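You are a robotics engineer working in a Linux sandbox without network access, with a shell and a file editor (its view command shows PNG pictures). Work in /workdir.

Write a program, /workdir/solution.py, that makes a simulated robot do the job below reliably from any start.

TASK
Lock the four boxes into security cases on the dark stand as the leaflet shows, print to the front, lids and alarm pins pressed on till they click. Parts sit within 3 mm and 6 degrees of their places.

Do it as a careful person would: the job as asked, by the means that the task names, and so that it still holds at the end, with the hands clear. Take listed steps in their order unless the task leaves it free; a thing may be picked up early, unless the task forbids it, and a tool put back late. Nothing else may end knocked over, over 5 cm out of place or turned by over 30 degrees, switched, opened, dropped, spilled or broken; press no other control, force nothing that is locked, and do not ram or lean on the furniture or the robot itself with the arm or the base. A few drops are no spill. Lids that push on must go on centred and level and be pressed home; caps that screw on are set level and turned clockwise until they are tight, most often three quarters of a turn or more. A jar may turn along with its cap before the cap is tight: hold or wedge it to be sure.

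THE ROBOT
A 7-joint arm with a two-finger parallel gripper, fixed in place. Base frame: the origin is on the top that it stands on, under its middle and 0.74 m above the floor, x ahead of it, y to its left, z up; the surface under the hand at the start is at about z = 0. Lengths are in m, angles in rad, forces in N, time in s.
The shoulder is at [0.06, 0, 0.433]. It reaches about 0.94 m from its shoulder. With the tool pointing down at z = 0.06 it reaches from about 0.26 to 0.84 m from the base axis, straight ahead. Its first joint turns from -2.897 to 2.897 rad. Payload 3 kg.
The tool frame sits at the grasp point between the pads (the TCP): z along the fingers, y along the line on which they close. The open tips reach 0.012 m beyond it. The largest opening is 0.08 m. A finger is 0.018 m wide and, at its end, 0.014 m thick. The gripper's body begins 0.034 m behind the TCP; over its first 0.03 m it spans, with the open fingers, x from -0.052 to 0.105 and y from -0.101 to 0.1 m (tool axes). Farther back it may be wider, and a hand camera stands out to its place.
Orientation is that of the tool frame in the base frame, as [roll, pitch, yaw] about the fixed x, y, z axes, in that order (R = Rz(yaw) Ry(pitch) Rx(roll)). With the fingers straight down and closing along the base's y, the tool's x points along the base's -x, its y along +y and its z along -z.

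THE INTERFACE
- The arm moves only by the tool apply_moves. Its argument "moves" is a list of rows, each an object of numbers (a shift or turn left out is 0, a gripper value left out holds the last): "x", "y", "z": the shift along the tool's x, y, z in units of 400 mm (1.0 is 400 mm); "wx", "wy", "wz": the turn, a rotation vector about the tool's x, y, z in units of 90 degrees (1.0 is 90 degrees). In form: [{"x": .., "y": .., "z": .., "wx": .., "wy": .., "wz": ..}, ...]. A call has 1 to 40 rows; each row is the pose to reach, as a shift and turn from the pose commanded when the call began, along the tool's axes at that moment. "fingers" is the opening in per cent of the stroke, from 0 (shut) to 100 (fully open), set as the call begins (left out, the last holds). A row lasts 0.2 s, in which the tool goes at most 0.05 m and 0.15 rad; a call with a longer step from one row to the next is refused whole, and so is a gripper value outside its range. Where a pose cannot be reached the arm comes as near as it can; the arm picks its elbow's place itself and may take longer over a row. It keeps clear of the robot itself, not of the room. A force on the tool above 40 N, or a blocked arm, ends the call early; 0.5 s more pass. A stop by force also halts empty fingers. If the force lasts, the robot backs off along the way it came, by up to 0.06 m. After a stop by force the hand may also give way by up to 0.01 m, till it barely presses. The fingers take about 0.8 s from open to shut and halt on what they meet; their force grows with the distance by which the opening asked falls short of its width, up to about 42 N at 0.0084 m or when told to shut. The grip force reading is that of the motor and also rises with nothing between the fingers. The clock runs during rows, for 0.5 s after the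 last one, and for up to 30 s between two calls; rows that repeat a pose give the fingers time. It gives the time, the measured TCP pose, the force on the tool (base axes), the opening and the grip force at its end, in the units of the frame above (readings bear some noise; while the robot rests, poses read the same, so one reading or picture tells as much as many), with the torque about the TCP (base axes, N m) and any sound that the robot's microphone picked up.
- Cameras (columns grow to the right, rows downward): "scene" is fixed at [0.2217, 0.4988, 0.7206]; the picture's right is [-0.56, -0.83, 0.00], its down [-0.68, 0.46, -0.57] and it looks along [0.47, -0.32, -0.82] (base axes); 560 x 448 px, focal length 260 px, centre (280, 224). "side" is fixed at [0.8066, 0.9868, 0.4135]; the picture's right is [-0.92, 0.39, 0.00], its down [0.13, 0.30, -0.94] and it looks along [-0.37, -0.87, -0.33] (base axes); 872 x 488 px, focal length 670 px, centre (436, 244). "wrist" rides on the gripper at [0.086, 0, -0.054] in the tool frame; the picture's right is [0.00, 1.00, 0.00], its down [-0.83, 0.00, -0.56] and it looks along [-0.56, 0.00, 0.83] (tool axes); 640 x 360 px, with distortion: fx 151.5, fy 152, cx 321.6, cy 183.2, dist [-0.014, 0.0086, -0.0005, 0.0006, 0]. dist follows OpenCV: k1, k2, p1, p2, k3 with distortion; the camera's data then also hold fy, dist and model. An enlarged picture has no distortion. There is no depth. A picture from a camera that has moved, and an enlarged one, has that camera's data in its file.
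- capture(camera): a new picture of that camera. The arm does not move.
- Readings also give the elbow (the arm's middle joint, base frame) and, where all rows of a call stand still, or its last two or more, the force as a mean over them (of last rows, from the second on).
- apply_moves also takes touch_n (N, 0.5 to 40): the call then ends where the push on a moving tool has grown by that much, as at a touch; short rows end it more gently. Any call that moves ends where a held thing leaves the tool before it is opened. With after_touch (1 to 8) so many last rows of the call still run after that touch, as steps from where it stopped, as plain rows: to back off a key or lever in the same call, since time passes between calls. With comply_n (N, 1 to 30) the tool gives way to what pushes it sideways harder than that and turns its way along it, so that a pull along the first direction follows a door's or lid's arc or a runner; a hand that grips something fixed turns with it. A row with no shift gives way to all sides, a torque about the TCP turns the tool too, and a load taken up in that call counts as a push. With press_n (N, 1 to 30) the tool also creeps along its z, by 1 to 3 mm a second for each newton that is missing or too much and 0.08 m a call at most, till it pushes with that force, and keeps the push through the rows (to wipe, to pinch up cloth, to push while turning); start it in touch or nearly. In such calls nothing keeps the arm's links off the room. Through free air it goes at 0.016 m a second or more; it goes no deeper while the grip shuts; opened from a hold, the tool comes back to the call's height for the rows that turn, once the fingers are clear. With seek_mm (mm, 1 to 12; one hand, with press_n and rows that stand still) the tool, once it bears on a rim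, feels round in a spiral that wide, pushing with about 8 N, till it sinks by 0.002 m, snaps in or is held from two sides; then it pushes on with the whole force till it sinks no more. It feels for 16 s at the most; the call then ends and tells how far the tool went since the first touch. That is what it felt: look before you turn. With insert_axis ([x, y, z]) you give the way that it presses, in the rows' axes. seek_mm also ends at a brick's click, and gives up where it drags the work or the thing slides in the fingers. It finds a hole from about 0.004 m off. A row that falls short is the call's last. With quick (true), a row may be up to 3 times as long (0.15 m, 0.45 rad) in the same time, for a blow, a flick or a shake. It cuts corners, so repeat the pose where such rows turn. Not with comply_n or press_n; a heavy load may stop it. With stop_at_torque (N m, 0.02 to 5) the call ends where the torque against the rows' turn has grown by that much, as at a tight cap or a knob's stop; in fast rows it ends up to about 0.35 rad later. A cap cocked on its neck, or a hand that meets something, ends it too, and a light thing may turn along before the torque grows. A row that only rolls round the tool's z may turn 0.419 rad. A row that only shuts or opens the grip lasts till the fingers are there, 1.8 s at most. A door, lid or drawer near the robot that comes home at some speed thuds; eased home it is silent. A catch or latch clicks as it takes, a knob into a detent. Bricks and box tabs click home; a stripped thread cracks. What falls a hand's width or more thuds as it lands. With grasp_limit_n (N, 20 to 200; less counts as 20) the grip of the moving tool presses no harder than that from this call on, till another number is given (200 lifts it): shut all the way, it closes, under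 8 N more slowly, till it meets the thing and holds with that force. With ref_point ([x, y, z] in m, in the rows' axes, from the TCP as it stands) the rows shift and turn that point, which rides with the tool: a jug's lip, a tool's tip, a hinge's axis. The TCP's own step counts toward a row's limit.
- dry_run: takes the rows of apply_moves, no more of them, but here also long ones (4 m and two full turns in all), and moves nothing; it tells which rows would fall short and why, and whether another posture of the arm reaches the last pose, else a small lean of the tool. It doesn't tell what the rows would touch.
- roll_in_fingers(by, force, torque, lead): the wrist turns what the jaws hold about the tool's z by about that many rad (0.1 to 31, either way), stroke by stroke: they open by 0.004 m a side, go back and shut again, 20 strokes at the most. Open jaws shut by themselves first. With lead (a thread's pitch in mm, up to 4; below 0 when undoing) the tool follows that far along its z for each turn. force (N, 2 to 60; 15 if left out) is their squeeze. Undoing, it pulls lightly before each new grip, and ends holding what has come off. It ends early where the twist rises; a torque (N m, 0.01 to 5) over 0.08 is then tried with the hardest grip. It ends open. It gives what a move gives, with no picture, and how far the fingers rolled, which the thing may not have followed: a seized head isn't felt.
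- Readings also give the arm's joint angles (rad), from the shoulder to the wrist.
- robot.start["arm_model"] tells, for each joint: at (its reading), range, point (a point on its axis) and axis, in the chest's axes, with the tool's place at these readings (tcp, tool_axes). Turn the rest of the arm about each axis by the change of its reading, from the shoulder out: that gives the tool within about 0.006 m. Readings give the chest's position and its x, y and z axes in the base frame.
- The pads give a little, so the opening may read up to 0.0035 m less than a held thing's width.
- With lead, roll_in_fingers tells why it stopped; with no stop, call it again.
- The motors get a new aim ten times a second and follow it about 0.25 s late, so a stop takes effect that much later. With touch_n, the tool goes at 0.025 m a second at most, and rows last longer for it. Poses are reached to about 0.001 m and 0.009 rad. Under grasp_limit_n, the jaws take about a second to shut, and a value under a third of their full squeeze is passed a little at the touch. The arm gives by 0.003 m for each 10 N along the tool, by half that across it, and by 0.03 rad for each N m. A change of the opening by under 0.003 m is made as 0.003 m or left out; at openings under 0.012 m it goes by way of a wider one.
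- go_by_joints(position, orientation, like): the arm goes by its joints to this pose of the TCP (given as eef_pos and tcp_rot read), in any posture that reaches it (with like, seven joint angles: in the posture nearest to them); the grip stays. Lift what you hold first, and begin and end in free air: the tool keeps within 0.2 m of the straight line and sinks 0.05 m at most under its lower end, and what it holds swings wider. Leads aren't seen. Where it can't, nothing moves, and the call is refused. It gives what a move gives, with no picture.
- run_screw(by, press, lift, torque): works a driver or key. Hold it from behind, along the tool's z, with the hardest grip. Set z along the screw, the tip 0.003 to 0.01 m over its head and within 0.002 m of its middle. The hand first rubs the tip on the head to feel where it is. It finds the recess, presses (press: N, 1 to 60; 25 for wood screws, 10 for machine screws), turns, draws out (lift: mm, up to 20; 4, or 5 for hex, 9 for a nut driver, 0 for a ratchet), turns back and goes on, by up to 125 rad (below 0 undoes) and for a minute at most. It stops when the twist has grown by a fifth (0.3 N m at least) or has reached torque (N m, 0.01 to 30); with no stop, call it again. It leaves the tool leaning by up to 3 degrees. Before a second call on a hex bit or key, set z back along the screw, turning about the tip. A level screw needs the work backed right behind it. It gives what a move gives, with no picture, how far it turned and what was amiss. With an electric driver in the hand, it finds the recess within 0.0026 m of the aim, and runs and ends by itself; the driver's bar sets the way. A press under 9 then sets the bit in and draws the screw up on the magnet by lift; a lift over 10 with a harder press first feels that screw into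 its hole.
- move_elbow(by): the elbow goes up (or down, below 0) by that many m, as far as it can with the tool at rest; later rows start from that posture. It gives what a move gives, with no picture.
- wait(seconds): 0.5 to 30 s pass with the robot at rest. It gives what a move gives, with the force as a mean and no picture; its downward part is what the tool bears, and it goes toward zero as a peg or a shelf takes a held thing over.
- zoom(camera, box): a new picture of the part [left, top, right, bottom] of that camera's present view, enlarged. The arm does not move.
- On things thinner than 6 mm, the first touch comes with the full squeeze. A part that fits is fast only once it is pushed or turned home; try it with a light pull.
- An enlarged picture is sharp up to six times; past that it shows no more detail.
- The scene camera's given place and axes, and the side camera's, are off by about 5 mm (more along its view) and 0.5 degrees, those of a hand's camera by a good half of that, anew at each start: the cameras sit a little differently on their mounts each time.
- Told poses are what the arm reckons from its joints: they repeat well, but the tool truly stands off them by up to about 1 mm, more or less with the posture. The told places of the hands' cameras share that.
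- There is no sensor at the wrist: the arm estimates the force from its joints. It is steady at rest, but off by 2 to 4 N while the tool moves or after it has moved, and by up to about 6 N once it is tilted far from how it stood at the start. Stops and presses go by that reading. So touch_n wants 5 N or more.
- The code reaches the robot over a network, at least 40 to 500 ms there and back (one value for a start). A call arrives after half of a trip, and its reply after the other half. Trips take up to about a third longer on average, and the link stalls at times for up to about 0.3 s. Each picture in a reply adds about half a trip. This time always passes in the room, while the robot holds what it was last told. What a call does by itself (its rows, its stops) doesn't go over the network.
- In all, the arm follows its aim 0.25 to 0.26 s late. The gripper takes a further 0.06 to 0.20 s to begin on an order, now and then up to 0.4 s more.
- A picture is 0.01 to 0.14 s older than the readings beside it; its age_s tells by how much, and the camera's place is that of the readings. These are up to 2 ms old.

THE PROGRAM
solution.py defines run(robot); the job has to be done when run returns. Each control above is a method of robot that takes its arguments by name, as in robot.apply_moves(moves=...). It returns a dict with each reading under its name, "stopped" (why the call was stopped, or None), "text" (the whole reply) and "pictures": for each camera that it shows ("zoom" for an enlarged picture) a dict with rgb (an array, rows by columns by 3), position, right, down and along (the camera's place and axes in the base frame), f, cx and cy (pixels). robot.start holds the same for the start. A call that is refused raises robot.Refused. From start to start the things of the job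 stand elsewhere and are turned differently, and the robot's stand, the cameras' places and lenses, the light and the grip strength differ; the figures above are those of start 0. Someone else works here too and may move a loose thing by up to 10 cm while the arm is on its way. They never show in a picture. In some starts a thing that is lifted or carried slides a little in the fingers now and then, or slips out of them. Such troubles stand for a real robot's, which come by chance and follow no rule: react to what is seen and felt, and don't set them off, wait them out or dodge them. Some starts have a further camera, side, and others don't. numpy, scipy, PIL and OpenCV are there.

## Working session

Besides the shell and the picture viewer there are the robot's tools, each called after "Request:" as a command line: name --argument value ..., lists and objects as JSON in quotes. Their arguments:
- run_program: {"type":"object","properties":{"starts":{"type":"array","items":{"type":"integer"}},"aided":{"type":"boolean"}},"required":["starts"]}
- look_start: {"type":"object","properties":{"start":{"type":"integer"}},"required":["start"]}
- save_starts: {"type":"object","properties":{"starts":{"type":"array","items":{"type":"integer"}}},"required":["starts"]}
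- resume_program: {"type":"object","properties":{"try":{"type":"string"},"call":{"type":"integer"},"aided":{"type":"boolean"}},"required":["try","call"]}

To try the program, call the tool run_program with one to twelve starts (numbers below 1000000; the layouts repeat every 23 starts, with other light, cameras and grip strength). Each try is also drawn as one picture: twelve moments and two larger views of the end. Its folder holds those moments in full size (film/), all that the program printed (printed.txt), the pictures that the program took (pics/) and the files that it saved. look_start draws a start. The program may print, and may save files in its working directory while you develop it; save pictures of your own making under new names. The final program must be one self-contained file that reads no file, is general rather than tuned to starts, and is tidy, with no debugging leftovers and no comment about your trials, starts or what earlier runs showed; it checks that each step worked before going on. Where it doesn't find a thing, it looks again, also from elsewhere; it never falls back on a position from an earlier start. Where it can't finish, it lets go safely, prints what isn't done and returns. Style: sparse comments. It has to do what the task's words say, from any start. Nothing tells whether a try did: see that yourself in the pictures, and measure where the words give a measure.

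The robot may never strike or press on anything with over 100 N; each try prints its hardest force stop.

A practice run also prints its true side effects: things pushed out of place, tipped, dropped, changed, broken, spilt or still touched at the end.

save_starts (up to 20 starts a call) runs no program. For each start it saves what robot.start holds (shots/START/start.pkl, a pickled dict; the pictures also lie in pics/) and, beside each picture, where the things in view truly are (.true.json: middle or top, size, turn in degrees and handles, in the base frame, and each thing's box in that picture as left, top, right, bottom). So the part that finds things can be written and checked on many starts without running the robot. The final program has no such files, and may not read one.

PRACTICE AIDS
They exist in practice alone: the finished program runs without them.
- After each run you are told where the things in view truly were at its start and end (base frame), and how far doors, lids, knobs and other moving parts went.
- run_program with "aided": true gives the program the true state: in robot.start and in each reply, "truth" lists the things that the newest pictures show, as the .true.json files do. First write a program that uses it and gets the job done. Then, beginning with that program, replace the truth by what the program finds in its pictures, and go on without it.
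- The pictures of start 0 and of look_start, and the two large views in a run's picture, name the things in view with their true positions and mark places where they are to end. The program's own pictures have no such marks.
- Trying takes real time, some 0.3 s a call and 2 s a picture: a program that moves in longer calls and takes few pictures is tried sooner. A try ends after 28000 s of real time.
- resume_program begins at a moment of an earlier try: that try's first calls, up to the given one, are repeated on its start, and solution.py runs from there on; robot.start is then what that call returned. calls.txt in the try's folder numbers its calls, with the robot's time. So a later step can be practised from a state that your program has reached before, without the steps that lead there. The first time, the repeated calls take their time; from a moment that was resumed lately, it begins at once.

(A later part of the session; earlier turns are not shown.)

```bash
cd /workdir && cat src/p7*.py src/p8*.py
```

```text
# ---------------------------------------------------------------- moving the arm

def between(A, B, fractions):
    fractions = np.asarray(fractions)[:, None]
    T = frame(turn=fractions * turn_of(B @ inv(A))) @ A
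    T[:, :3, 3] = A[:3, 3] + fractions * (B - A)[:3, 3]
    return T


def eased(A, B, pace=.035):
    """A straight run of poses that starts and ends gently."""
    distance, angle = apart(A, B)
    t = np.linspace(0, 1, int(1.5 * max(distance / pace, angle / .12)) + 3)[1:]
    return list(between(A, B, t * t * (3 - 2 * t)))


def steady(A, B, pace):
    return list(between(A, B, np.linspace(0, 1, int(apart(A, B)[0] / pace) + 2)[1:]))


class Space:
    """The postures that keep the arm, and the body that it carries, a margin off the room and off the robot."""

    def __init__(self, room, body, margin):
        self.room, self.body, self.margin = room, body, margin

    def clear(self, q0, q1):
        q = np.linspace(q0, q1, int(np.abs(q1 - q0).max() / .04) + 1)
        T = forward(q)[0]
        to_room, to_self = arm_gaps(q, self.room)
        to_trunk = self.body.distances(place(inv(T), TRUNK[:, :3])) - TRUNK[:, 3:]
        return (min(to_room.min(), to_self.min(), to_trunk.min()) > self.margin / 2 and T[:, 2, 2].max() < .3
                and self.body.at(T).gap(self.room.near(T[:, :3, 3], .22)).min() > self.margin)

    def column(self, T, q, least):
        """The clear postures straight above T, each with its rise and the tool's height."""
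        found = []
        for rise in np.r_[np.arange(0, least, .02), least + np.arange(0, .24, .015)]:
            q = track(raised(T, rise), q)
            if q is None or rise and min(arm_gaps(q, self.room)) < .004:
                break
            if rise >= least and self.clear(q, q):
                found.append((rise, T[2, 3] + rise, q))
        return found

    def route(self, starts, goals):
        """How far to rise in one column, and the postures to swing through to the other; none if no way is found."""
        def cost(pair):
            (rise, start, _), (drop, goal, _) = pair
            return max(start, goal) + .3 * (rise + drop) + .02 * (rise > 0)

        if not (starts and goals):
            return 0, []
        for (rise, _, q0), (_, _, q1) in sorted(itertools.product(starts, goals), key=cost):
            if self.clear(q0, q1):
                return rise, [q1]
        trees = [[[q] for *_, q in column[:7:2]] for column in (starts, goals)]
        middle, chance = (starts[0][2] + goals[0][2]) / 2, np.random.default_rng(0)
        for k, spread in enumerate(np.linspace(.15, 1, 1200)):
            via = (middle + spread * chance.normal(size=7)).clip(LIMITS[:, 0] + .1, LIMITS[:, 1] - .1)
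            if not self.clear(via, via):
                continue
            nearest = [min(tree, key=lambda path: np.linalg.norm(path[-1] - via)) for tree in trees]
            joins = [self.clear(path[-1], via) for path in nearest]
            if all(joins):
                way = self.shortened(nearest[0] + [via] + nearest[1][::-1])
                return next(rise for rise, _, q in starts if q is way[0]), way[1:]
            if any(joins) and k > 300:
                side = joins.index(True)
                trees[side].append(nearest[side] + [via])
        return 0, []

    def shortened(self, way):
        skip = next(k for k in range(len(way) - 1, 0, -1) if k == 1 or self.clear(way[0], way[k]))
        return way[:1] + (self.shortened(way[skip:]) if skip < len(way) - 1 else way[skip:])


class Arm:
    """The robot's moves, in base-frame poses."""

    def __init__(self, robot):
        self.robot, self.clicks, self.least_width = robot, 0, -1
        self.note(robot.start)
        self.aim = self.T

    def note(self, reply, aim=None):
        self.T = frame(reply['eef_pos'], Rotation.from_euler('xyz', reply['tcp_rot']).as_rotvec())
        self.q, self.force = np.array(reply['joint angles']), np.array(reply['wrist_force'])
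        self.width, self.stopped = reply['grip_width'], reply['stopped']
        self.aim = self.T if self.stopped else aim
        self.clicks += any(word in line for line in reply['text'].splitlines() if line.startswith('heard') for word in ('click', 'snap'))
        if self.width < self.least_width:
            raise Trouble('the part slipped out of the fingers')

    def follow(self, poses, opening=None, **options):
        """Runs through the poses; false if the arm was stopped."""
        if opening is not None:
            options['fingers'] = float(np.clip(100 * opening / STROKE, 0, 100))
        for k in range(0, len(poses), 40):
            part = poses[k:k + 40]
            rows = [np.r_[D[:3, 3] / .4, turn_of(D) / (np.pi / 2)].tolist() for D in inv(self.aim) @ part]
            moves = [dict(zip(('x', 'y', 'z', 'wx', 'wy', 'wz'), row)) for row in rows]
            self.note(self.robot.apply_moves(moves=moves, **options), part[-1])
            if self.stopped:
                return False
        return True

    def glide(self, T, opening=None):
        """Goes straight to T through free air."""
        if not self.follow(eased(self.aim, T), opening) or apart(self.T, T)[0] > .004:
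            self.aim = self.T
            raise Trouble('the arm fell short of its aim')

    def feel(self, T, pace, force):
        """Goes straight toward T; false if it met that force on the way."""
        return self.follow(steady(self.aim, T, pace), touch_n=force)

    def grip(self, opening):
        self.least_width = -1
        self.follow([self.aim], opening)

    def swing(self, q):
        """Goes to a posture along the straight line between the joint angles, in hops that hardly bow."""
        def flat(q0, q1):
            path = forward(np.linspace(q0, q1, 15))[0][:, :3, 3]
            bow = np.linalg.norm(path - np.linspace(path[0], path[-1], 15), axis=1).max()
            return bow < .16 and path[:, 2].min() > min(path[0, 2], path[-1, 2]) - .035

        hops = next(h for h in (np.linspace(self.q, q, n) for n in itertools.count(2)) if all(map(flat, h, h[1:])))
        for q in hops[1:]:
            self.hop(q)

    def hop(self, q, splits=3):
        T = forward(q)[0]
        try:
            self.note(self.robot.go_by_joints(position=T[:3, 3].tolist(), like=q.tolist(),
                                              orientation=Rotation.from_matrix(T[:3, :3]).as_euler('xyz').tolist()), T)
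        except self.robot.Refused:
            if splits:
                self.hop((self.q + q) / 2, splits - 1)
                self.hop(q, splits - 1)
            else:
                self.follow(list(forward(np.linspace(self.q, q, int(np.abs(q - self.q).sum() / .06) + 2))[0]))
        if self.stopped:
            raise Trouble('the arm was stopped on its way')

    def rise(self, height, way=Z):
        """Goes straight up by that much, or as far as the arm can."""
        q = self.q
        goals = [T for T in frame(np.linspace(0, height * way, 6)[1:]) @ self.aim if q is not None and (q := track(T, q)) is not None]
        if goals and not self.follow(eased(self.aim, goals[-1])):
            raise Trouble('the arm was stopped on its way up')
        if apart(self.aim, self.T)[0] > .004:
            self.aim = self.T

    def travel(self, T, q, least, room, load=Blocks.of()):
        """Goes over everything in the room to a place at least so high above T, where the posture would be q."""
        body = Blocks.join([HAND, fingers(self.width), load])
        for margin in (.018, .018, .009, .009, .004):
            space = Space(room, body, margin)
            rise, stops = space.route(space.column(forward(self.q)[0], self.q, 0), space.column(T, q, least))
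            if rise:
                self.rise(rise + .003)
            if stops and Space(room, body, .6 * margin).clear(self.q, stops[0]):
                for stop in stops:
                    self.swing(stop)
                return
        raise NoWay('no clear way for the arm')


# ---------------------------------------------------------------- what is where

# How far a thing may be from where it is thought to be: shifts and turns in its own axes, or the tool's.
STANDING = (.007, .007, .0008, .004, .004, .1)
LYING = (.004, .004, .002, .02, .02, .06)
HELD = (.011, .0006, .011, .012, .28, .012)
SEATED = (.002, .002, .001, .004, .004, .03)
SNUG = (.002, .002, .0015, .015, .015, .03)
PLACED = (.003, .003, .008, .05, .05, .05)
RESTING = (.007, .007, .0015, .002, .002, .014)
ROUGH = (.012, .012, .004, .01, .01, .08)
LEAFLET_PLACE = np.array([.1, .1, 0])
FAINT, SEEN, SURE = .34, .5, .62


def square(centre, half, height=0):
    return np.array([(centre[0] + x, centre[1] + y, height) for x in (-half, 0, half) for y in (-half, 0, half)])


class Scene:
    """The things on the table and the cameras that see them."""

    def __init__(self, robot, arm):
        self.robot, self.arm, self.things, self.correction = robot, arm, [], np.eye(4)
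        self.furniture = Blocks.join([TABLE, PLATE, CEILING])
        self.mount = inv(arm.T) @ View(robot.start['pictures']['wrist']).T

    def add(self, kind, T, seat=None):
        self.things.append(Thing(kind, T, seat))
        return self.things[-1]

    def shift(self, thing, T):
        change = T @ inv(thing.T)
        for other in self.family(thing):
            other.T = change @ other.T

    def lose(self, part):
        for thing in self.family(part):
            thing.lost, thing.fitted, thing.seat = True, False, None

    def known(self, *without):
        return [t for t in self.things if t not in without and not t.lost]

    def room(self, *without):
        return Blocks.join([self.furniture] + [t.kind.hull.at(t.T) for t in self.known(*without)])

    def hiders(self, view, *without):
        return Blocks.join([view.hand] + [t.kind.solids.at(t.T) for t in self.known(*without)])

    def family(self, root):
        return [t for t in self.things if t.within(root)]

    def group(self, root):
        return Kind.group([(t.kind, inv(root.T) @ t.T) for t in self.family(root)])

    def corners(self, things):
        return np.concatenate([t.kind.hull.at(t.T).corners() for t in things])

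    def fence(self, roots):
        """Puts the wall, with the brackets of its shelf, behind these things and behind the hand."""
        middle = frame(np.mean([t.T[:3, 3] for t in roots], 0), np.angle(sum(np.exp(1j * yaw_of(t.T)) for t in roots)) * Z)
        ahead = np.r_[[t.T[:3, 3] + .22 * middle[:3, 1] for t in roots], HAND.at(self.arm.T).corners()]
        self.wall = middle @ frame((place(inv(middle), ahead)[:, 1].max() + .03) * Y)
        self.furniture = Blocks.join([TABLE, PLATE, CEILING, WALLS.at(self.wall)])

    def bench(self, step):
        """Points all over the part of the table that the job takes up."""
        return place(self.wall, np.array([(x, y, 0) for x in np.arange(-.5, .501, step) for y in np.arange(-.1, -.65, -step)]))

    def free_spots(self):
        """A few bare places on the table, in easy reach."""
        spots, standing = self.bench(.02), Blocks.join([MOUNT] + [t.kind.hull.at(t.T) for t in self.known()])
        space = np.min([standing.distances(spots + z * Z).min(1) for z in (.005, .06, .12, .2)], 0)
        cost = (2 * squeeze(space, .035, .13) + (np.linalg.norm(spots - SHOULDER * X, axis=1) / .15 - 3.1) ** 2
                + np.linalg.norm(spots - self.stand.T[:3, 3], axis=1))
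        chosen = []
        while len(chosen) < 3 and np.isfinite(cost.min()):
            chosen.append(spots[cost.argmin()])
            cost[np.linalg.norm(spots - chosen[-1], axis=1) < .1] = np.inf
        return chosen

    def look(self, points, margin=.012):
        """An enlarged picture of these points from the hand camera."""
        arm, lens = self.arm, self.robot.start['pictures']['wrist']
        size = np.array(lens['rgb'].shape[1::-1])
        local = place(inv(arm.T @ self.mount), points.reshape(-1, 3))
        depth = np.maximum(local[:, 2:], .02)
        uv = (lens['cx'], lens['cy']) + lens['f'] * local[:, :2] / depth
        low, high = (uv - lens['f'] * margin / depth).min(0).clip(0, size), (uv + lens['f'] * margin / depth).max(0).clip(0, size)
        half = np.maximum((high - low) / 2, size / 8)
        centre = ((low + high) / 2).clip(half, size - half)
        reply = self.robot.zoom(camera='wrist', box=np.r_[centre - half, centre + half].tolist())
        return View(reply['pictures']['zoom'], self.correction, Blocks.join([fingers(arm.width), HAND_FRONT]).at(arm.T))

    def look_at(self, thing):
        return self.look(self.corners([thing]))

    def go_and_see(self, points, room, earlier=(), facing=0 * Z):
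        """Takes the hand camera to where it sees these points from near by, and from another side than the earlier views."""
        options, middle, hiders = [], (points.min(0) + points.max(0)) / 2, self.room()
        for yaw, tilt, distance in itertools.product(np.arange(12) * np.pi / 6, np.arange(-.9, .6, .24), (.16, .22, .3, .4, .5, .6)):
            T = frame(turn=yaw * Z) @ frame(turn=(np.pi + tilt) * Y)
            T[:3, 3] = middle - place(T @ self.mount, distance * unit(Z - .2 * Y))
            camera = T @ self.mount
            local, side = place(inv(camera), points), unit(camera[:3, 3] - middle)
            slope = local[:, :2] / np.maximum(local[:, 2:], 1e-3)
            missed = (np.abs(slope[:, 0]) > 1.5) | (slope[:, 1] < -1.1) | (slope[:, 1] > .35) | hiders.hide(camera[:3, 3], points + .003 * Z)
            repeated = sum(6 * max(side @ unit(v.T[:3, 3] - middle) - .8, 0) + .4 * max(1.6 - apart(v.T, camera)[1], 0) for v in earlier)
            options.append((T, 6 * missed.mean() + 2 * distance - side[2] - 2 * abs(side @ facing) + repeated))
        T, cost = map(np.array, zip(*options))
        extra, q = best_posture(T[:, None], room)
        cost += .5 * extra + squeeze(Blocks.join([HAND, fingers(STROKE)]).at(T).gap(room), .025, .04)
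        cost += .08 * np.nan_to_num(np.abs(q[:, 0] - self.arm.q)).max(1)
        for k in cost.argsort()[:min(np.isfinite(cost).sum(), 3)]:
            with contextlib.suppress(NoWay):
                return self.arm.travel(T[k], q[k, 0], 0, room)
        raise NoWay('no place to look from')

    def accept(self, thing, T, score):
        """Takes a fit over if it is good enough; the more it surprises, the better it has to be."""
        corners = thing.kind.hull.corners()
        moved = np.linalg.norm(place(T, corners) - place(thing.T, corners), axis=1).mean()
        if good := score > np.interp(moved, (.0025, .008), (FAINT, SEEN)):
            self.shift(thing, T)
        return good

    def find(self, view, thing, spread=STANDING, pivot=None):
        """Brings a thing's pose up to date if the view shows it about where it was."""
        if pivot is None and thing.T[2, 2] < .995:
            spread, pivot = LYING, frame(thing.middle())
        elif pivot is None and thing.kind is PIN:
            spread = (*spread[:5], 1e-3)
        hiders = self.hiders(view, thing).near(np.linspace(view.T[:3, 3], thing.T[:3, 3], 6), .16)
        return self.accept(thing, *locate(view, thing.kind, thing.T, spread, hiders, pivot))

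    def align(self, views, root):
        """The same for a thing and all that sits in it, taken as one piece."""
        group, family = self.group(root), self.family(root)
        T, score = max((locate(v, group, root.T, RESTING, self.hiders(v, *family)) for v in views), key=lambda f: f[1])
        if score > SEEN and len(views) > 1:
            sightings = [s for v in views if (s := Sighting(v, group, T, self.hiders(v, *family))).share]
            x = adjust(sightings, lambda x: [T @ frame(x[:3], x[3:])] * len(sightings), np.array(RESTING) / 2, np.zeros(6))
            T = T @ frame(x[:3], x[3:])
        return self.accept(root, T, score)

    def calibrate(self, views):
        """Finds how the hand camera sits on its mount, from the fingers and from views of the level stand."""
        marks, tool, nothing, far = finger_marks(self.arm.width), self.arm.T, Blocks.of(), views[-1]
        near = self.look(place(tool, marks.edges))
        pads = locate(near, marks, tool, (.008, .008, .008, .001, .001, .001), nothing)[0]
        first = inv(near.T) @ tool @ inv(pads) @ near.T
        seen = locate(far, STAND, self.stand.T, (.016, .016, .012, .02, .02, .06), self.hiders(far, self.stand))[0]
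        level = far.T @ first @ inv(far.T) @ seen
        level = frame(level[:3, 3] * (1, 1, 0), yaw_of(level) * Z)
        sightings = [Sighting(near, marks, pads, nothing)] + [Sighting(v, STAND, seen, self.hiders(v, self.stand)) for v in views]
        if not all(s.share for s in sightings):
            return False

        def poses(x):
            undo, stand = inv(frame(x[:3], x[3:6])), level @ frame(x[6:9], x[9:12])
            placed = [tool, *frame(x[12:].reshape(-1, 3)) @ stand]
            return [s.view.T @ undo @ inv(s.view.T) @ T for s, T in zip(sightings, placed)]

        sigma = np.array([.004] * 3 + [.007] * 3 + [.005, .005, .0007, .0007, .0007, .02] + [.0004] * 3 * len(views))
        x = adjust(sightings, poses, sigma, np.r_[first[:3, 3], 0 * sigma[3:]], (9, 7, 5, 3, 2, 1.5, 1.5))
        if min(s.score(T) for s, T in zip(sightings, poses(x))) < SEEN:
            return False
        change = frame(x[:3], x[3:6])
        self.correction, self.stand.T = self.correction @ change, level @ frame(x[6:9], x[9:12])
        for view in views:
            view.T = view.T @ change
        return True

    def seek(self, root, views, centre, radius, swing=np.pi):
        """Searches the views for a thing together with what sits in it; gives how well it was seen."""
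        if root.kind is LEAFLET:
            front = self.trays['lid tray'].T
            centre, radius, yaws = place(front, LEAFLET_PLACE), .13, yaw_of(front) + np.arange(-.3, .31, .06)
        else:
            yaws = yaw_of(root.T) + np.arange(-swing, swing, .087)
        group, best = self.group(root), (root.T, 0)
        for view in views:
            for T in search(view, group, centre * (1, 1, 0), radius, yaws):
                T, score = locate(view, group, T, ROUGH, view.hand)
                best = max(best, (T, score * min(2 * Sighting(view, group, T, view.hand).share, 1) ** .5), key=lambda b: b[1])
        if best[1] > SEEN:
            self.shift(root, frame(best[0][:3, 3] * (1, 1, 0), yaw_of(best[0]) * Z))
        return best[1]

    def survey(self):
        """Finds the stand, the trays with their parts and the leaflet, and calibrates the hand camera."""
        arm, layer = self.arm, TABLE.at(frame(.27 * Z))
        self.stand, self.leaflet, self.trays = self.add(STAND, np.eye(4)), self.add(LEAFLET, np.eye(4)), {}
        for kind in TRAYS:
            self.trays[kind.name] = tray = self.add(kind, np.eye(4))
            for part, spot in kind.parts:
                self.add(part, frame(spot), tray)
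        arm.rise(max(.32 - arm.T[2, 3], .001))
        missing = roots = [self.stand, *self.trays.values()]
        views = [View(p) for p in self.robot.start['pictures'].values()]
        spots = np.array([(x, y, 0) for x in np.arange(-.3, .9, .05) for y in np.arange(-.9, .91, .05)])
        spots = spots[(np.linalg.norm(spots, axis=1) < .9) & (MOUNT.distances(spots).min(1) > .08)]
        centre, radius = .3 * X, .72
        while missing := [t for t in missing if self.seek(t, views, centre, radius) < SURE]:
            if found := [t for t in roots if t not in missing]:
                self.fence(found)
            spots = spots[[all(np.linalg.norm(spot - t.T[:3, 3]) > .17 for t in found) for spot in spots]]
            if not len(spots):
                raise Trouble('not found: ' + ', '.join(t.kind.name for t in missing))
            centre, radius = spots[np.linalg.norm(spots - (found[0].T if found else arm.T)[:3, 3], axis=1).argmin()], .4
            spots, views = spots[np.linalg.norm(spots - centre, axis=1) > .17], []
            with contextlib.suppress(NoWay):
                self.go_and_see(square(centre, .22), Blocks.join([self.furniture, layer]))
                views = [self.look(square(centre, .22), .1)]
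        self.fence(roots)
        aloft = Blocks.join([self.furniture, layer])
        tried, good, self.leaflet.T = [], [], self.trays['lid tray'].T @ frame(LEAFLET_PLACE)
        while len(good) < 2 and len(tried) < 5:
            self.go_and_see(self.corners(self.known(self.leaflet) if good else [self.stand]), aloft, tried)
            tried.append(self.look(self.corners([self.stand]), .05))
            if self.seek(self.stand, tried[-1:], self.stand.T[:3, 3], .12) > SEEN and self.calibrate(good + tried[-1:]):
                good.append(tried[-1])
        if not good:
            raise Trouble('the stand is not seen well')
        self.review(aloft, tried[-1:])

    def review(self, room, views=()):
        """Looks at everything again, from other sides if need be; parts that are not in their places count as lost."""
        views, todo = list(views), self.known()
        for attempt in range(3):
            if attempt or not views:
                self.go_and_see(self.corners([t for t in todo if t.kind is not LEAFLET] or todo), room, views)
            for root in [t for t in self.known() if t.seat is None and any(u.within(t) for u in todo)]:
                family = self.family(root)
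                view = self.look(self.corners(family), .1 if root.kind is LEAFLET else .03)
                if root in todo and not root.kind.zones:
                    if self.seek(root, [view], root.T[:3, 3], .03, .2) < SURE:
                        wide = self.look(self.corners(family), .13)
                        if self.seek(root, [wide], root.T[:3, 3], .13, .8) < SEEN:
                            continue
                        view = self.look(self.corners(family), .03)
                    todo.remove(root)
                todo = [t for t in todo if not (t in family and (t.fitted or self.find(view, t)))]
            views.append(view)
            if not todo:
                break
        for thing in todo:
            if thing.kind.zones and not thing.fitted:
                self.lose(thing)

    def height(self, centre, reach):
        corners = self.corners(self.known(self.leaflet))
        return corners[np.linalg.norm((corners - centre)[:, :2], axis=1) < reach, 2].max(initial=0)

    def go_aloft(self):
        """Lifts the hand; gives the room with a layer over the table for things whose places are in doubt."""
        arm, hand = self.arm, Blocks.join([HAND, fingers(self.arm.width)])
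        layer = max(self.height(0, 2) + .025, .135)
        arm.rise(max(layer + .03 - hand.at(arm.T).corners()[:, 2].min(), .002))
        return Blocks.join([self.room(), TABLE.at(frame(min(layer, hand.at(arm.T).corners()[:, 2].min() - .02) * Z))])

    def track_down(self, part):
        """Searches for a lost part round the place where it last was, and then farther out."""
        last, found = part.middle() * (1, 1, 0), []
        around = sorted(self.bench(.25), key=lambda c: np.linalg.norm(c - last))
        for centre in [last] + [c for c in around if MOUNT.distances(c).min() > .02][:8]:
            with contextlib.suppress(NoWay):
                found += self.search_round(part, centre, self.go_aloft())
            if any(score > .55 for _, score in found):
                break
        T, score = max(found, key=lambda f: f[1], default=(None, 0))
        if score < .4:
            return False
        part.T, part.lost, part.stray = T, False, True
        return True

    def search_round(self, part, centre, room, radius=.19):
        """Poses, with their scores, in which a lost part seems to lie: low down first, then on top of things."""
        kind, views, found = part.kind, [], []
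        for _ in range(3):
            self.go_and_see(square(centre, .11, .02), room, views)
            views.append(self.look(square(centre, .14, .02), .04))
        for root in [self.stand, *self.trays.values()]:
            if np.linalg.norm(root.T[:3, 3] - centre) < radius + .13:
                self.align(views, root)
        clues, top = [Clues(v, kind, self.known()) for v in views], self.height(centre, radius)
        solids = Blocks.join([TABLE, MOUNT] + [t.kind.solids.at(t.T) for t in self.known()])
        for ceiling in (.045, top + .008)[:1 + int(top > .04)]:
            T, score = hunt(clues, kind, solids, centre, radius, ceiling, [])
            if score > .4:
                found.append(self.confirm(kind, T, room, solids))
                if found[-1][1] > .55:
                    break
        return found

    def confirm(self, kind, T, room, solids):
        """Looks at a likely pose from close by; at a box from more sides, till its print is plain."""
        views, plain = [], True
        while len(views) < 2 or not plain and len(views) < 5:
            points = kind.hull.at(T).corners()
            self.go_and_see(points, room, views, T[:3, 1] * bool(kind.patches and views))
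            views.append(self.look(points, .03))
            if len(views) > 1:
                clues = [Clues(v, kind, self.known()) for v in views]
                T, score = hunt(clues, kind, solids, points.mean(0), .05, max(points[:, 2].min(), 0) + .015, [T])
                if kind.patches and score > .4:
                    T, plain = right_way_up(clues, kind, T)
        return T, score
```

```bash
cd /workdir && cat src/p9*.py
```

```text
# ---------------------------------------------------------------- the job

HOVER, LIFT, PATIENCE = .04, .07, 12
ORDER = (CASES['wide'], CASES['tall'], BOXES['tall'], BOXES['wide'], LIDS['wide'], LIDS['tall'], PIN)
NUDGES = ((0, 0), (.0015, 0), (-.0015, 0), (.003, 0), (-.003, 0), (0, .0012), (0, -.0012))


class Step:
    """Where a part is to go: its pose in its seat (or on the table), and how deep it goes in.

    A final step is one that the leaflet shows; the others only set a part down for a while.
    """

    def __init__(self, kind, seat, spot, depth=0, final=False):
        self.kind, self.seat, self.spot, self.depth, self.final = kind, seat, spot, depth, final
        self.press = final and kind in (PIN, *LIDS.values())
        # The fingers do not fit into a case, so a box slides the last of its way.
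        self.slide = .0225 if final and kind in BOXES.values() else 0
        self.entry = depth - self.slide

    def home(self):
        return self.seat.T @ self.spot if self.seat else self.spot

    def release(self):
        return raised(self.home(), self.slide)

    def guides(self, part):
        """Whether the part has gone in far enough to fall into place."""
        D = inv(self.home()) @ part.T
        return self.final and np.linalg.norm(D[:2, 3]) < .004 and D[2, 3] < self.depth - .004

    def holds(self, part):
        """Whether the part is in this place, or lacks only the last push."""
        D = inv(self.home()) @ part.T
        return (np.linalg.norm(D[:2, 3]) < .004 and abs(D[2, 3]) < (.009 if self.press else .005 if self.slide else .0035)
                and np.arccos(min(D[2, 2], 1)) < (.14 if self.press else .06) and (self.kind is PIN or abs(yaw_of(D)) < .1))


class Plan:
    """The cheapest grip for taking a part to a step, given the ratings of all grips at both ends."""

    def __init__(self, part, step, grips, take, put):
        total = grips.cost + take[0] + put[0] + .1 * np.fmax(np.abs(take[2] - put[2]).max(1) - 1.5, 0)
        total += sum(np.abs(grips.T - T)[:, :3, :3].max((1, 2)) < .2 for T in part.bad_grips)
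        g = total.argmin()
        self.choice = grips.T[g]
        self.part, self.step, self.cost, self.width, self.opening = part, step, total[g], grips.width[g], grips.opening[g]
        self.grip, self.q_take, self.q_put = inv(part.T) @ take[1][g], take[2][g], put[2][g]
        self.tightness = put[0][g] if np.isfinite(self.cost) else -1
        self.spin = inv(step.release()) @ put[1][g] @ inv(self.grip)


class Planner:
    """Decides which part goes where next, and by which grip."""

    def __init__(self, scene):
        self.scene, self.grips = scene, {kind: Grips.holding(kind) for kind in ORDER}

    def loose(self, kind):
        return [t for t in self.scene.known() if t.kind is kind and not t.fitted and t.troubles < PATIENCE]

    def steps(self, kind):
        """The places for the parts of a kind, as far as the steps before them are done."""
        def fitted(wanted):
            return [t for t in self.scene.things if t.kind is wanted and t.fitted]

        if kind is PIN:
            return [Step(kind, lid, frame((a + HOLE_OUT, 0, CAP)), SHANK, True) for size, (a, _, _) in HALVES.items() for lid in fitted(LIDS[size])]
        size = kind.name.split()[0]
        if kind is CASES[size]:
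            return [Step(kind, self.scene.stand, frame((x, ROWS[size], POCKET_FLOOR)), STAND_TOP - POCKET_FLOOR, True) for x in COLUMNS]
        if kind is BOXES[size]:
            return [Step(kind, case, frame(FLOOR * Z), HALVES[size][2] - FLOOR, True) for case in fitted(CASES[size])]
        return [Step(kind, box.seat, frame(HALVES[size][2] * Z), PLUG, True) for box in fitted(BOXES[size])]

    def open_steps(self, kind):
        placed = [t.T for t in self.scene.things if t.kind is kind and t.fitted]
        return [s for s in self.steps(kind) if all(apart(T, s.home())[0] > .03 for T in placed)]

    def plans(self, parts, steps, most):
        grips, scene = self.grips[steps[0].kind], self.scene
        takes = [grips.rate(p.T, LIFT, scene.room(p), most) for p in parts]
        room = scene.room(*[p for p in parts if p.stray])
        puts = [grips.rate(s.release(), max(s.entry + .025, HOVER), room, most) for s in steps]
        return [[Plan(p, s, grips, take, put) for p, take in zip(parts, takes)] for s, put in zip(steps, puts)]

    def share_out(self, parts, steps):
        """Pairs parts with like steps, and gives the plan for the tightest place, which is best done first."""
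        n = min(len(parts), len(steps))
        pairings = [list(zip(rows, columns)) for rows in itertools.combinations(range(len(steps)), n)
                    for columns in itertools.permutations(range(len(parts)), n)]
        for most in (.4, 1.4, np.inf):
            table = self.plans(parts, steps, most)
            best = min(([table[i][j] for i, j in pairs] for pairs in pairings), key=lambda plans: sum(min(p.cost, 100) ** 2 for p in plans))
            if max(p.cost for p in best) < most + .4:
                break
        return max(best, key=lambda p: p.tightness)

    def choose(self, steps):
        """The next move toward these like steps. Parts that have strayed come first, by way of the table if need be."""
        kind, stand = steps[0].kind, self.scene.stand
        for part in (p for other in ORDER if other is not kind for p in self.loose(other) if p.stray):
            if Blocks.of((-.14, .14, -.085, .085, 0, .2)).at(stand.T).gap(part.kind.hull.at(part.T)) < 0:
                return self.regrasp(part)
        parts = self.loose(kind)
        if stray := next((p for p in parts if p.stray), None):
            plan = self.share_out([stray], steps)
            return plan if plan.cost < 2.5 else self.regrasp(stray, steps, plan)
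        if kind is CASES['tall'] and (plan := self.make_way(steps)):
            return plan
        plan = self.share_out(parts, steps)
        return plan if np.isfinite(plan.cost) else self.regrasp(min(parts, key=lambda p: p.troubles), steps)

    def perches(self, kind, up):
        """Places to set a part down with that side up: on the table, or a pin in its rack."""
        scene, steps = self.scene, []
        if kind is PIN and up[2] > .5:
            tray = scene.trays['box tray']
            steps = [Step(PIN, tray, frame(spot), SHANK) for part, spot in tray.kind.parts if part is PIN]
            return [s for s in steps if all(apart(t.T, s.home())[0] > .02 for t in scene.known())]
        for spot, yaw in itertools.product(scene.free_spots(), np.arange(8) * np.pi / 4):
            T = frame(turn=(yaw + yaw_of(scene.stand.T)) * Z) @ upright(up)
            corners = kind.hull.at(T).corners()
            T[:3, 3] = spot - np.r_[(corners.min(0) + corners.max(0))[:2] / 2, corners[:, 2].min()]
            steps.append(Step(kind, None, T))
        standing = Blocks.join([MOUNT] + [t.kind.hull.at(t.T) for t in scene.known()])
        return [s for s in steps if kind.hull.at(s.home()).gap(standing) > .012]

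    def regrasp(self, part, steps=(), direct=None):
        """A plan that sets a part down so that it is easier to take to these steps, unless the direct plan is as good."""
        kind, grips, room = part.kind, self.grips[part.kind], self.scene.room(part)
        take = grips.rate(part.T, LIFT, room, np.inf)
        options = [(direct.cost, direct)] if direct else []
        for rank, up in enumerate(kind.rests):
            plans = [Plan(part, s, grips, take, grips.rate(s.home(), s.depth + HOVER, room, np.inf, take[0], 50)) for s in self.perches(kind, up)]
            for plan in sorted((p for p in plans if np.isfinite(p.cost)), key=lambda p: p.cost)[:4]:
                later = Thing(kind, plan.step.home())
                later.stray = True
                onward = min((row[0].cost for row in self.imagine([part], [later], steps, 4)), default=0) if steps else 0
                options.append((.5 + plan.cost + min(onward, 6 + rank) + rank, plan))
            if any(cost < 3 + rank for cost, _ in options):
                break
        cost, plan = min(options, key=lambda o: o[0], default=(np.inf, None))
        if not np.isfinite(cost):
            part.troubles += 3
            raise Trouble(f'no grip on the {kind.name}')
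        return plan

    def imagine(self, gone, come, steps, most):
        """The plans for the first thing that would come, were the others there too and some things gone."""
        things = self.scene.things
        self.scene.things = [t for t in things if t not in gone] + come
        table = self.plans(come[:1], steps, most)
        self.scene.things = things
        return table

    def make_way(self, blockers):
        """Sets aside, on the emptied side of the case tray, the wide lids that the tall cases would leave no room to take."""
        scene, kind = self.scene, LIDS['wide']
        tray, cases = scene.trays['case tray'], [t for t in scene.things if t.kind is blockers[0].kind and not t.fitted]
        steps = [Step(kind, t, frame(HALVES['wide'][2] * Z), PLUG, True) for t in scene.things if t.kind is CASES['wide'] and t.fitted]
        spots = [Step(kind, tray, frame((x, -.035, .016 + PLUG), yaw * Z)) for x in (.1, .04, -.02, -.08) for yaw in (np.pi / 2, -np.pi / 2)]

        def later(lid, T, most):
            come = [Thing(kind, T)] + [Thing(b.kind, b.home()) for b in blockers]
            return max((row[0].cost for row in self.imagine([lid] + cases, come, steps, most)), default=0)

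        for lid in self.loose(kind):
            if lid.seat is scene.trays['lid tray'] and later(lid, lid.T, .8) > .8:
                free = [s for s in spots if kind.hull.at(s.home()).gap(scene.room(lid, tray)) > .005]
                for most in (.6, np.inf) if free else ():
                    for plan in sorted((row[0] for row in self.plans([lid], free, most)), key=lambda p: p.cost):
                        if plan.cost < most and later(lid, plan.step.home(), most) < most:
                            return plan
        return None

    def way_down(self, plan, held, q):
        """A plan that sets down the part that is in the hand."""
        part, room = plan.part, self.scene.room(plan.part)
        grip = Grips(part.kind, [(inv(held), plan.width, 0)], .012)
        take = np.zeros(1), [part.T @ inv(held)], q[None]
        for up in part.kind.rests:
            plans = [Plan(part, s, grip, take, grip.rate(s.home(), s.depth + HOVER, room, np.inf)) for s in self.perches(part.kind, up)]
            if plans and np.isfinite((best := min(plans, key=lambda p: p.cost)).cost):
                return best
        raise Trouble(f'no place to set the {part.kind.name} down')


class Job:
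    def __init__(self, robot):
        self.arm = Arm(robot)
        self.scene = Scene(robot, self.arm)
        self.planner = Planner(self.scene)
        self.plan = self.held = None
        self.doubt = False

    def approach(self, part, grip, q, opening):
        """Takes the hand over a part and looks at it once more; gives the tool's pose at the part."""
        arm, scene = self.arm, self.scene
        arm.travel(part.T @ grip, q, HOVER, scene.room())
        if apart(arm.T, part.T @ grip)[0] > HOVER + .05:
            arm.glide(raised(part.T @ grip, HOVER + .02), opening)
        if not scene.find(scene.look_at(part), part):
            raise Trouble(f'the {part.kind.name} is not where it was')
        return part.T @ grip

    def pick(self, plan):
        arm, part = self.arm, plan.part
        tool = self.approach(part, plan.grip, plan.q_take, plan.opening)
        way = unit(Z - tool[2, 1] * tool[:3, 1])
        arm.glide(frame((.02 + .01 * part.stray) * way) @ tool, plan.opening)
        if abs(arm.width - plan.opening) > .003:
            arm.grip(plan.opening)
        if arm.feel(tool, .005, 9) or apart(arm.T, tool)[0] < .0025:
            arm.grip(0)
            if -.004 < arm.width - plan.width < .003:
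                self.held, arm.least_width = inv(plan.grip), max(plan.width - .006, plan.width / 3)
                part.seat = None
                return
            arm.grip(plan.opening)
        arm.rise(.03, way)
        self.scene.lose(part)
        raise Trouble(f'the fingers missed the {part.kind.name}')

    def sight_in(self, plan):
        """Sees how the part lies in the fingers and where its seat is; gives the tool's pose that joins them."""
        arm, scene, part, step = self.arm, self.scene, plan.part, plan.step
        part.T = expected = arm.T @ self.held
        view = scene.look(np.concatenate([place(part.T, part.kind.edges), place(step.home(), part.kind.edges)]), .02)
        if not scene.find(view, part, HELD, arm.T) and step.final:
            raise Trouble(f'the {part.kind.name} is not seen in the fingers')
        if part.kind in BOXES.values():
            # A box's distance shows poorly, but what slides in the fingers goes down rather than sideways.
            pad = place(inv(self.held), .004 * Z)
            ray, shift = unit(place(part.T, pad) - view.T[:3, 3]), place(part.T, pad) - place(expected, pad)
            part.T = frame(ray * np.clip(-shift[:2] @ ray[:2] / (ray[:2] @ ray[:2] + .04), -.0045, .002)) @ part.T
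        self.held = inv(arm.T) @ part.T
        if step.seat and not scene.align([view], step.seat.root()):
            raise Trouble(f'the {step.seat.kind.name} is not where it was')
        if step.seat and step.seat.kind.zones:
            scene.find(view, step.seat, SEATED)
        return step.release() @ plan.spin @ inv(self.held)

    def press(self, tool):
        """Pushes harder and harder, by aiming beyond the tool's pose at home, till there is a click."""
        arm, clicks = self.arm, self.arm.clicks
        for beyond in (.005, .0075, .0105):
            if not arm.follow(steady(arm.aim, raised(tool, -beyond), .003)) or arm.clicks > clicks:
                break
        arm.follow(steady(arm.aim, tool, .005))
        return arm.clicks > clicks

    def put(self, plan):
        arm, scene, part, step = self.arm, self.scene, plan.part, plan.step
        entry, tool = step.entry, step.release() @ plan.spin @ inv(self.held)
        arm.travel(tool, plan.q_put, entry + .02, scene.room(part), part.kind.hull.at(self.held))
        if apart(arm.T, tool)[0] > entry + .045:
            arm.glide(raised(tool, entry + .025))
        clicks = arm.clicks
        for along, across in NUDGES:
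            tool = self.sight_in(plan)
            tool[:3, 3] += along * unit(np.cross(tool[:3, 1], Z)) + across * tool[:3, 1]
            arm.glide(raised(tool, entry + .004))
            if arm.feel(raised(tool, entry - .004 if entry else -.002), .002, 8) or not entry:
                break
            arm.glide(raised(tool, entry + .02))
        else:
            raise Trouble(f'the {part.kind.name} does not go in')
        if entry > PLUG and not arm.feel(raised(tool, .002 * step.press), .005, 16 if step.press else 10) and apart(arm.T, tool)[0] > .004:
            raise Trouble(f'the {part.kind.name} jams')
        if step.press:
            self.press(tool)
        arm.grip(plan.opening)
        part.T, part.seat, part.stray, self.held = step.home(), step.seat, step.home()[2, 2] < .9, None
        arm.rise(HOVER)
        self.check(part, step, arm.clicks > clicks)

    def check(self, part, step, clicked):
        """Looks whether the part that was let go is in its place."""
        scene, view = self.scene, self.scene.look_at(part)
        if step.press and clicked:
            part.T, part.fitted = step.home(), True
        elif not (any(scene.find(view, part, spread) and step.holds(part) for spread in (SNUG, PLACED)) if step.final else scene.find(view, part)):
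            scene.lose(part)
            raise Trouble(f'the {part.kind.name} did not end in its place')
        elif step.final and not step.press:
            part.T, part.fitted = step.home(), True

    def push_home(self, part, step):
        """Presses a lid or pin that lies in its place with the shut fingertips."""
        arm, pushes = self.arm, Grips.pressing(part.kind)
        part.T = step.home()
        rating = pushes.rate(part.T, HOVER, self.scene.room(part), np.inf)
        self.plan = plan = Plan(part, step, pushes, rating, rating)
        if not np.isfinite(plan.cost):
            raise Trouble(f'no room to press the {part.kind.name}')
        arm.grip(0)
        arm.travel(part.T @ plan.grip, plan.q_take, HOVER, self.scene.room())
        tool, clicks = part.T @ plan.grip, arm.clicks
        arm.glide(raised(tool, .014))
        if arm.feel(raised(tool, .002), .003, 16) or apart(arm.T, tool)[0] < .005:
            self.press(tool)
        arm.rise(HOVER)
        if arm.clicks == clicks:
            raise Trouble(f'the {part.kind.name} does not click')

    def advance(self):
        """Does the next thing; false when nothing is left that can be done."""
        scene, planner = self.scene, self.planner
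        if self.held is not None:
            self.plan = planner.way_down(self.plan, self.held, self.arm.q)
            self.put(self.plan)
        elif lost := next((t for t in scene.things if t.lost and t.troubles < PATIENCE), None):
            if not scene.track_down(lost):
                lost.troubles += 4
                print(f'the {lost.kind.name} is not found')
        elif self.doubt:
            self.doubt = False
            scene.review(scene.go_aloft())
        elif steps := next((s for kind in ORDER if planner.loose(kind) and (s := planner.open_steps(kind))), None):
            for part, step in itertools.product(planner.loose(steps[0].kind), steps):
                if step.holds(part):
                    if step.press:
                        self.push_home(part, step)
                    part.T, part.seat, part.fitted, part.stray = step.home(), step.seat, True, False
                    return True
            self.plan = planner.choose(steps)
            self.pick(self.plan)
            self.put(self.plan)
        else:
            return False
        return True

    def recover(self):
        """Takes stock after a step that did not work."""
        arm, least = self.arm, self.arm.least_width
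        arm.least_width, self.doubt = -1, True
        arm.follow([arm.aim])
        slipped = self.held is not None and arm.width <= least
        if self.plan:
            self.plan.part.troubles += 1
            self.plan.part.bad_grips += [self.plan.choice] * (not slipped)
        if self.held is not None and not slipped:
            arm.least_width = least
        elif slipped:
            part, step = self.plan.part, self.plan.step
            part.T, self.held = arm.T @ self.held, None
            if step.guides(part):
                part.T, part.seat = step.home(), step.seat
            else:
                self.scene.lose(part)

    def work(self):
        self.scene.survey()
        for _ in range(150):
            try:
                if not self.advance():
                    return
            except Trouble as trouble:
                print(trouble)
                self.recover()

    def stand_clear(self):
        """Lets go of anything still held, as low down as it can, and takes the hand up."""
        arm = self.arm
        arm.least_width = -1
        if self.held is not None:
            arm.feel(raised(arm.aim, -arm.aim[2, 3]), .005, 6)
            arm.grip(self.plan.opening)
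        arm.rise(.1)

    def undone(self):
        counts = {kind.name: (4 if kind is PIN else 2) - sum(t.kind is kind and t.fitted for t in self.scene.things) for kind in ORDER}
        return ', '.join(f'{count} x {name}' for name, count in counts.items() if count)


def run(robot):
    job = Job(robot)
    for stage in (job.work, job.stand_clear):
        try:
            stage()
        except (Trouble, robot.Refused) as trouble:
            print(trouble)
    print(f'Not in place: {job.undone()}.' if job.undone() else 'All four boxes are locked in their cases.')
```

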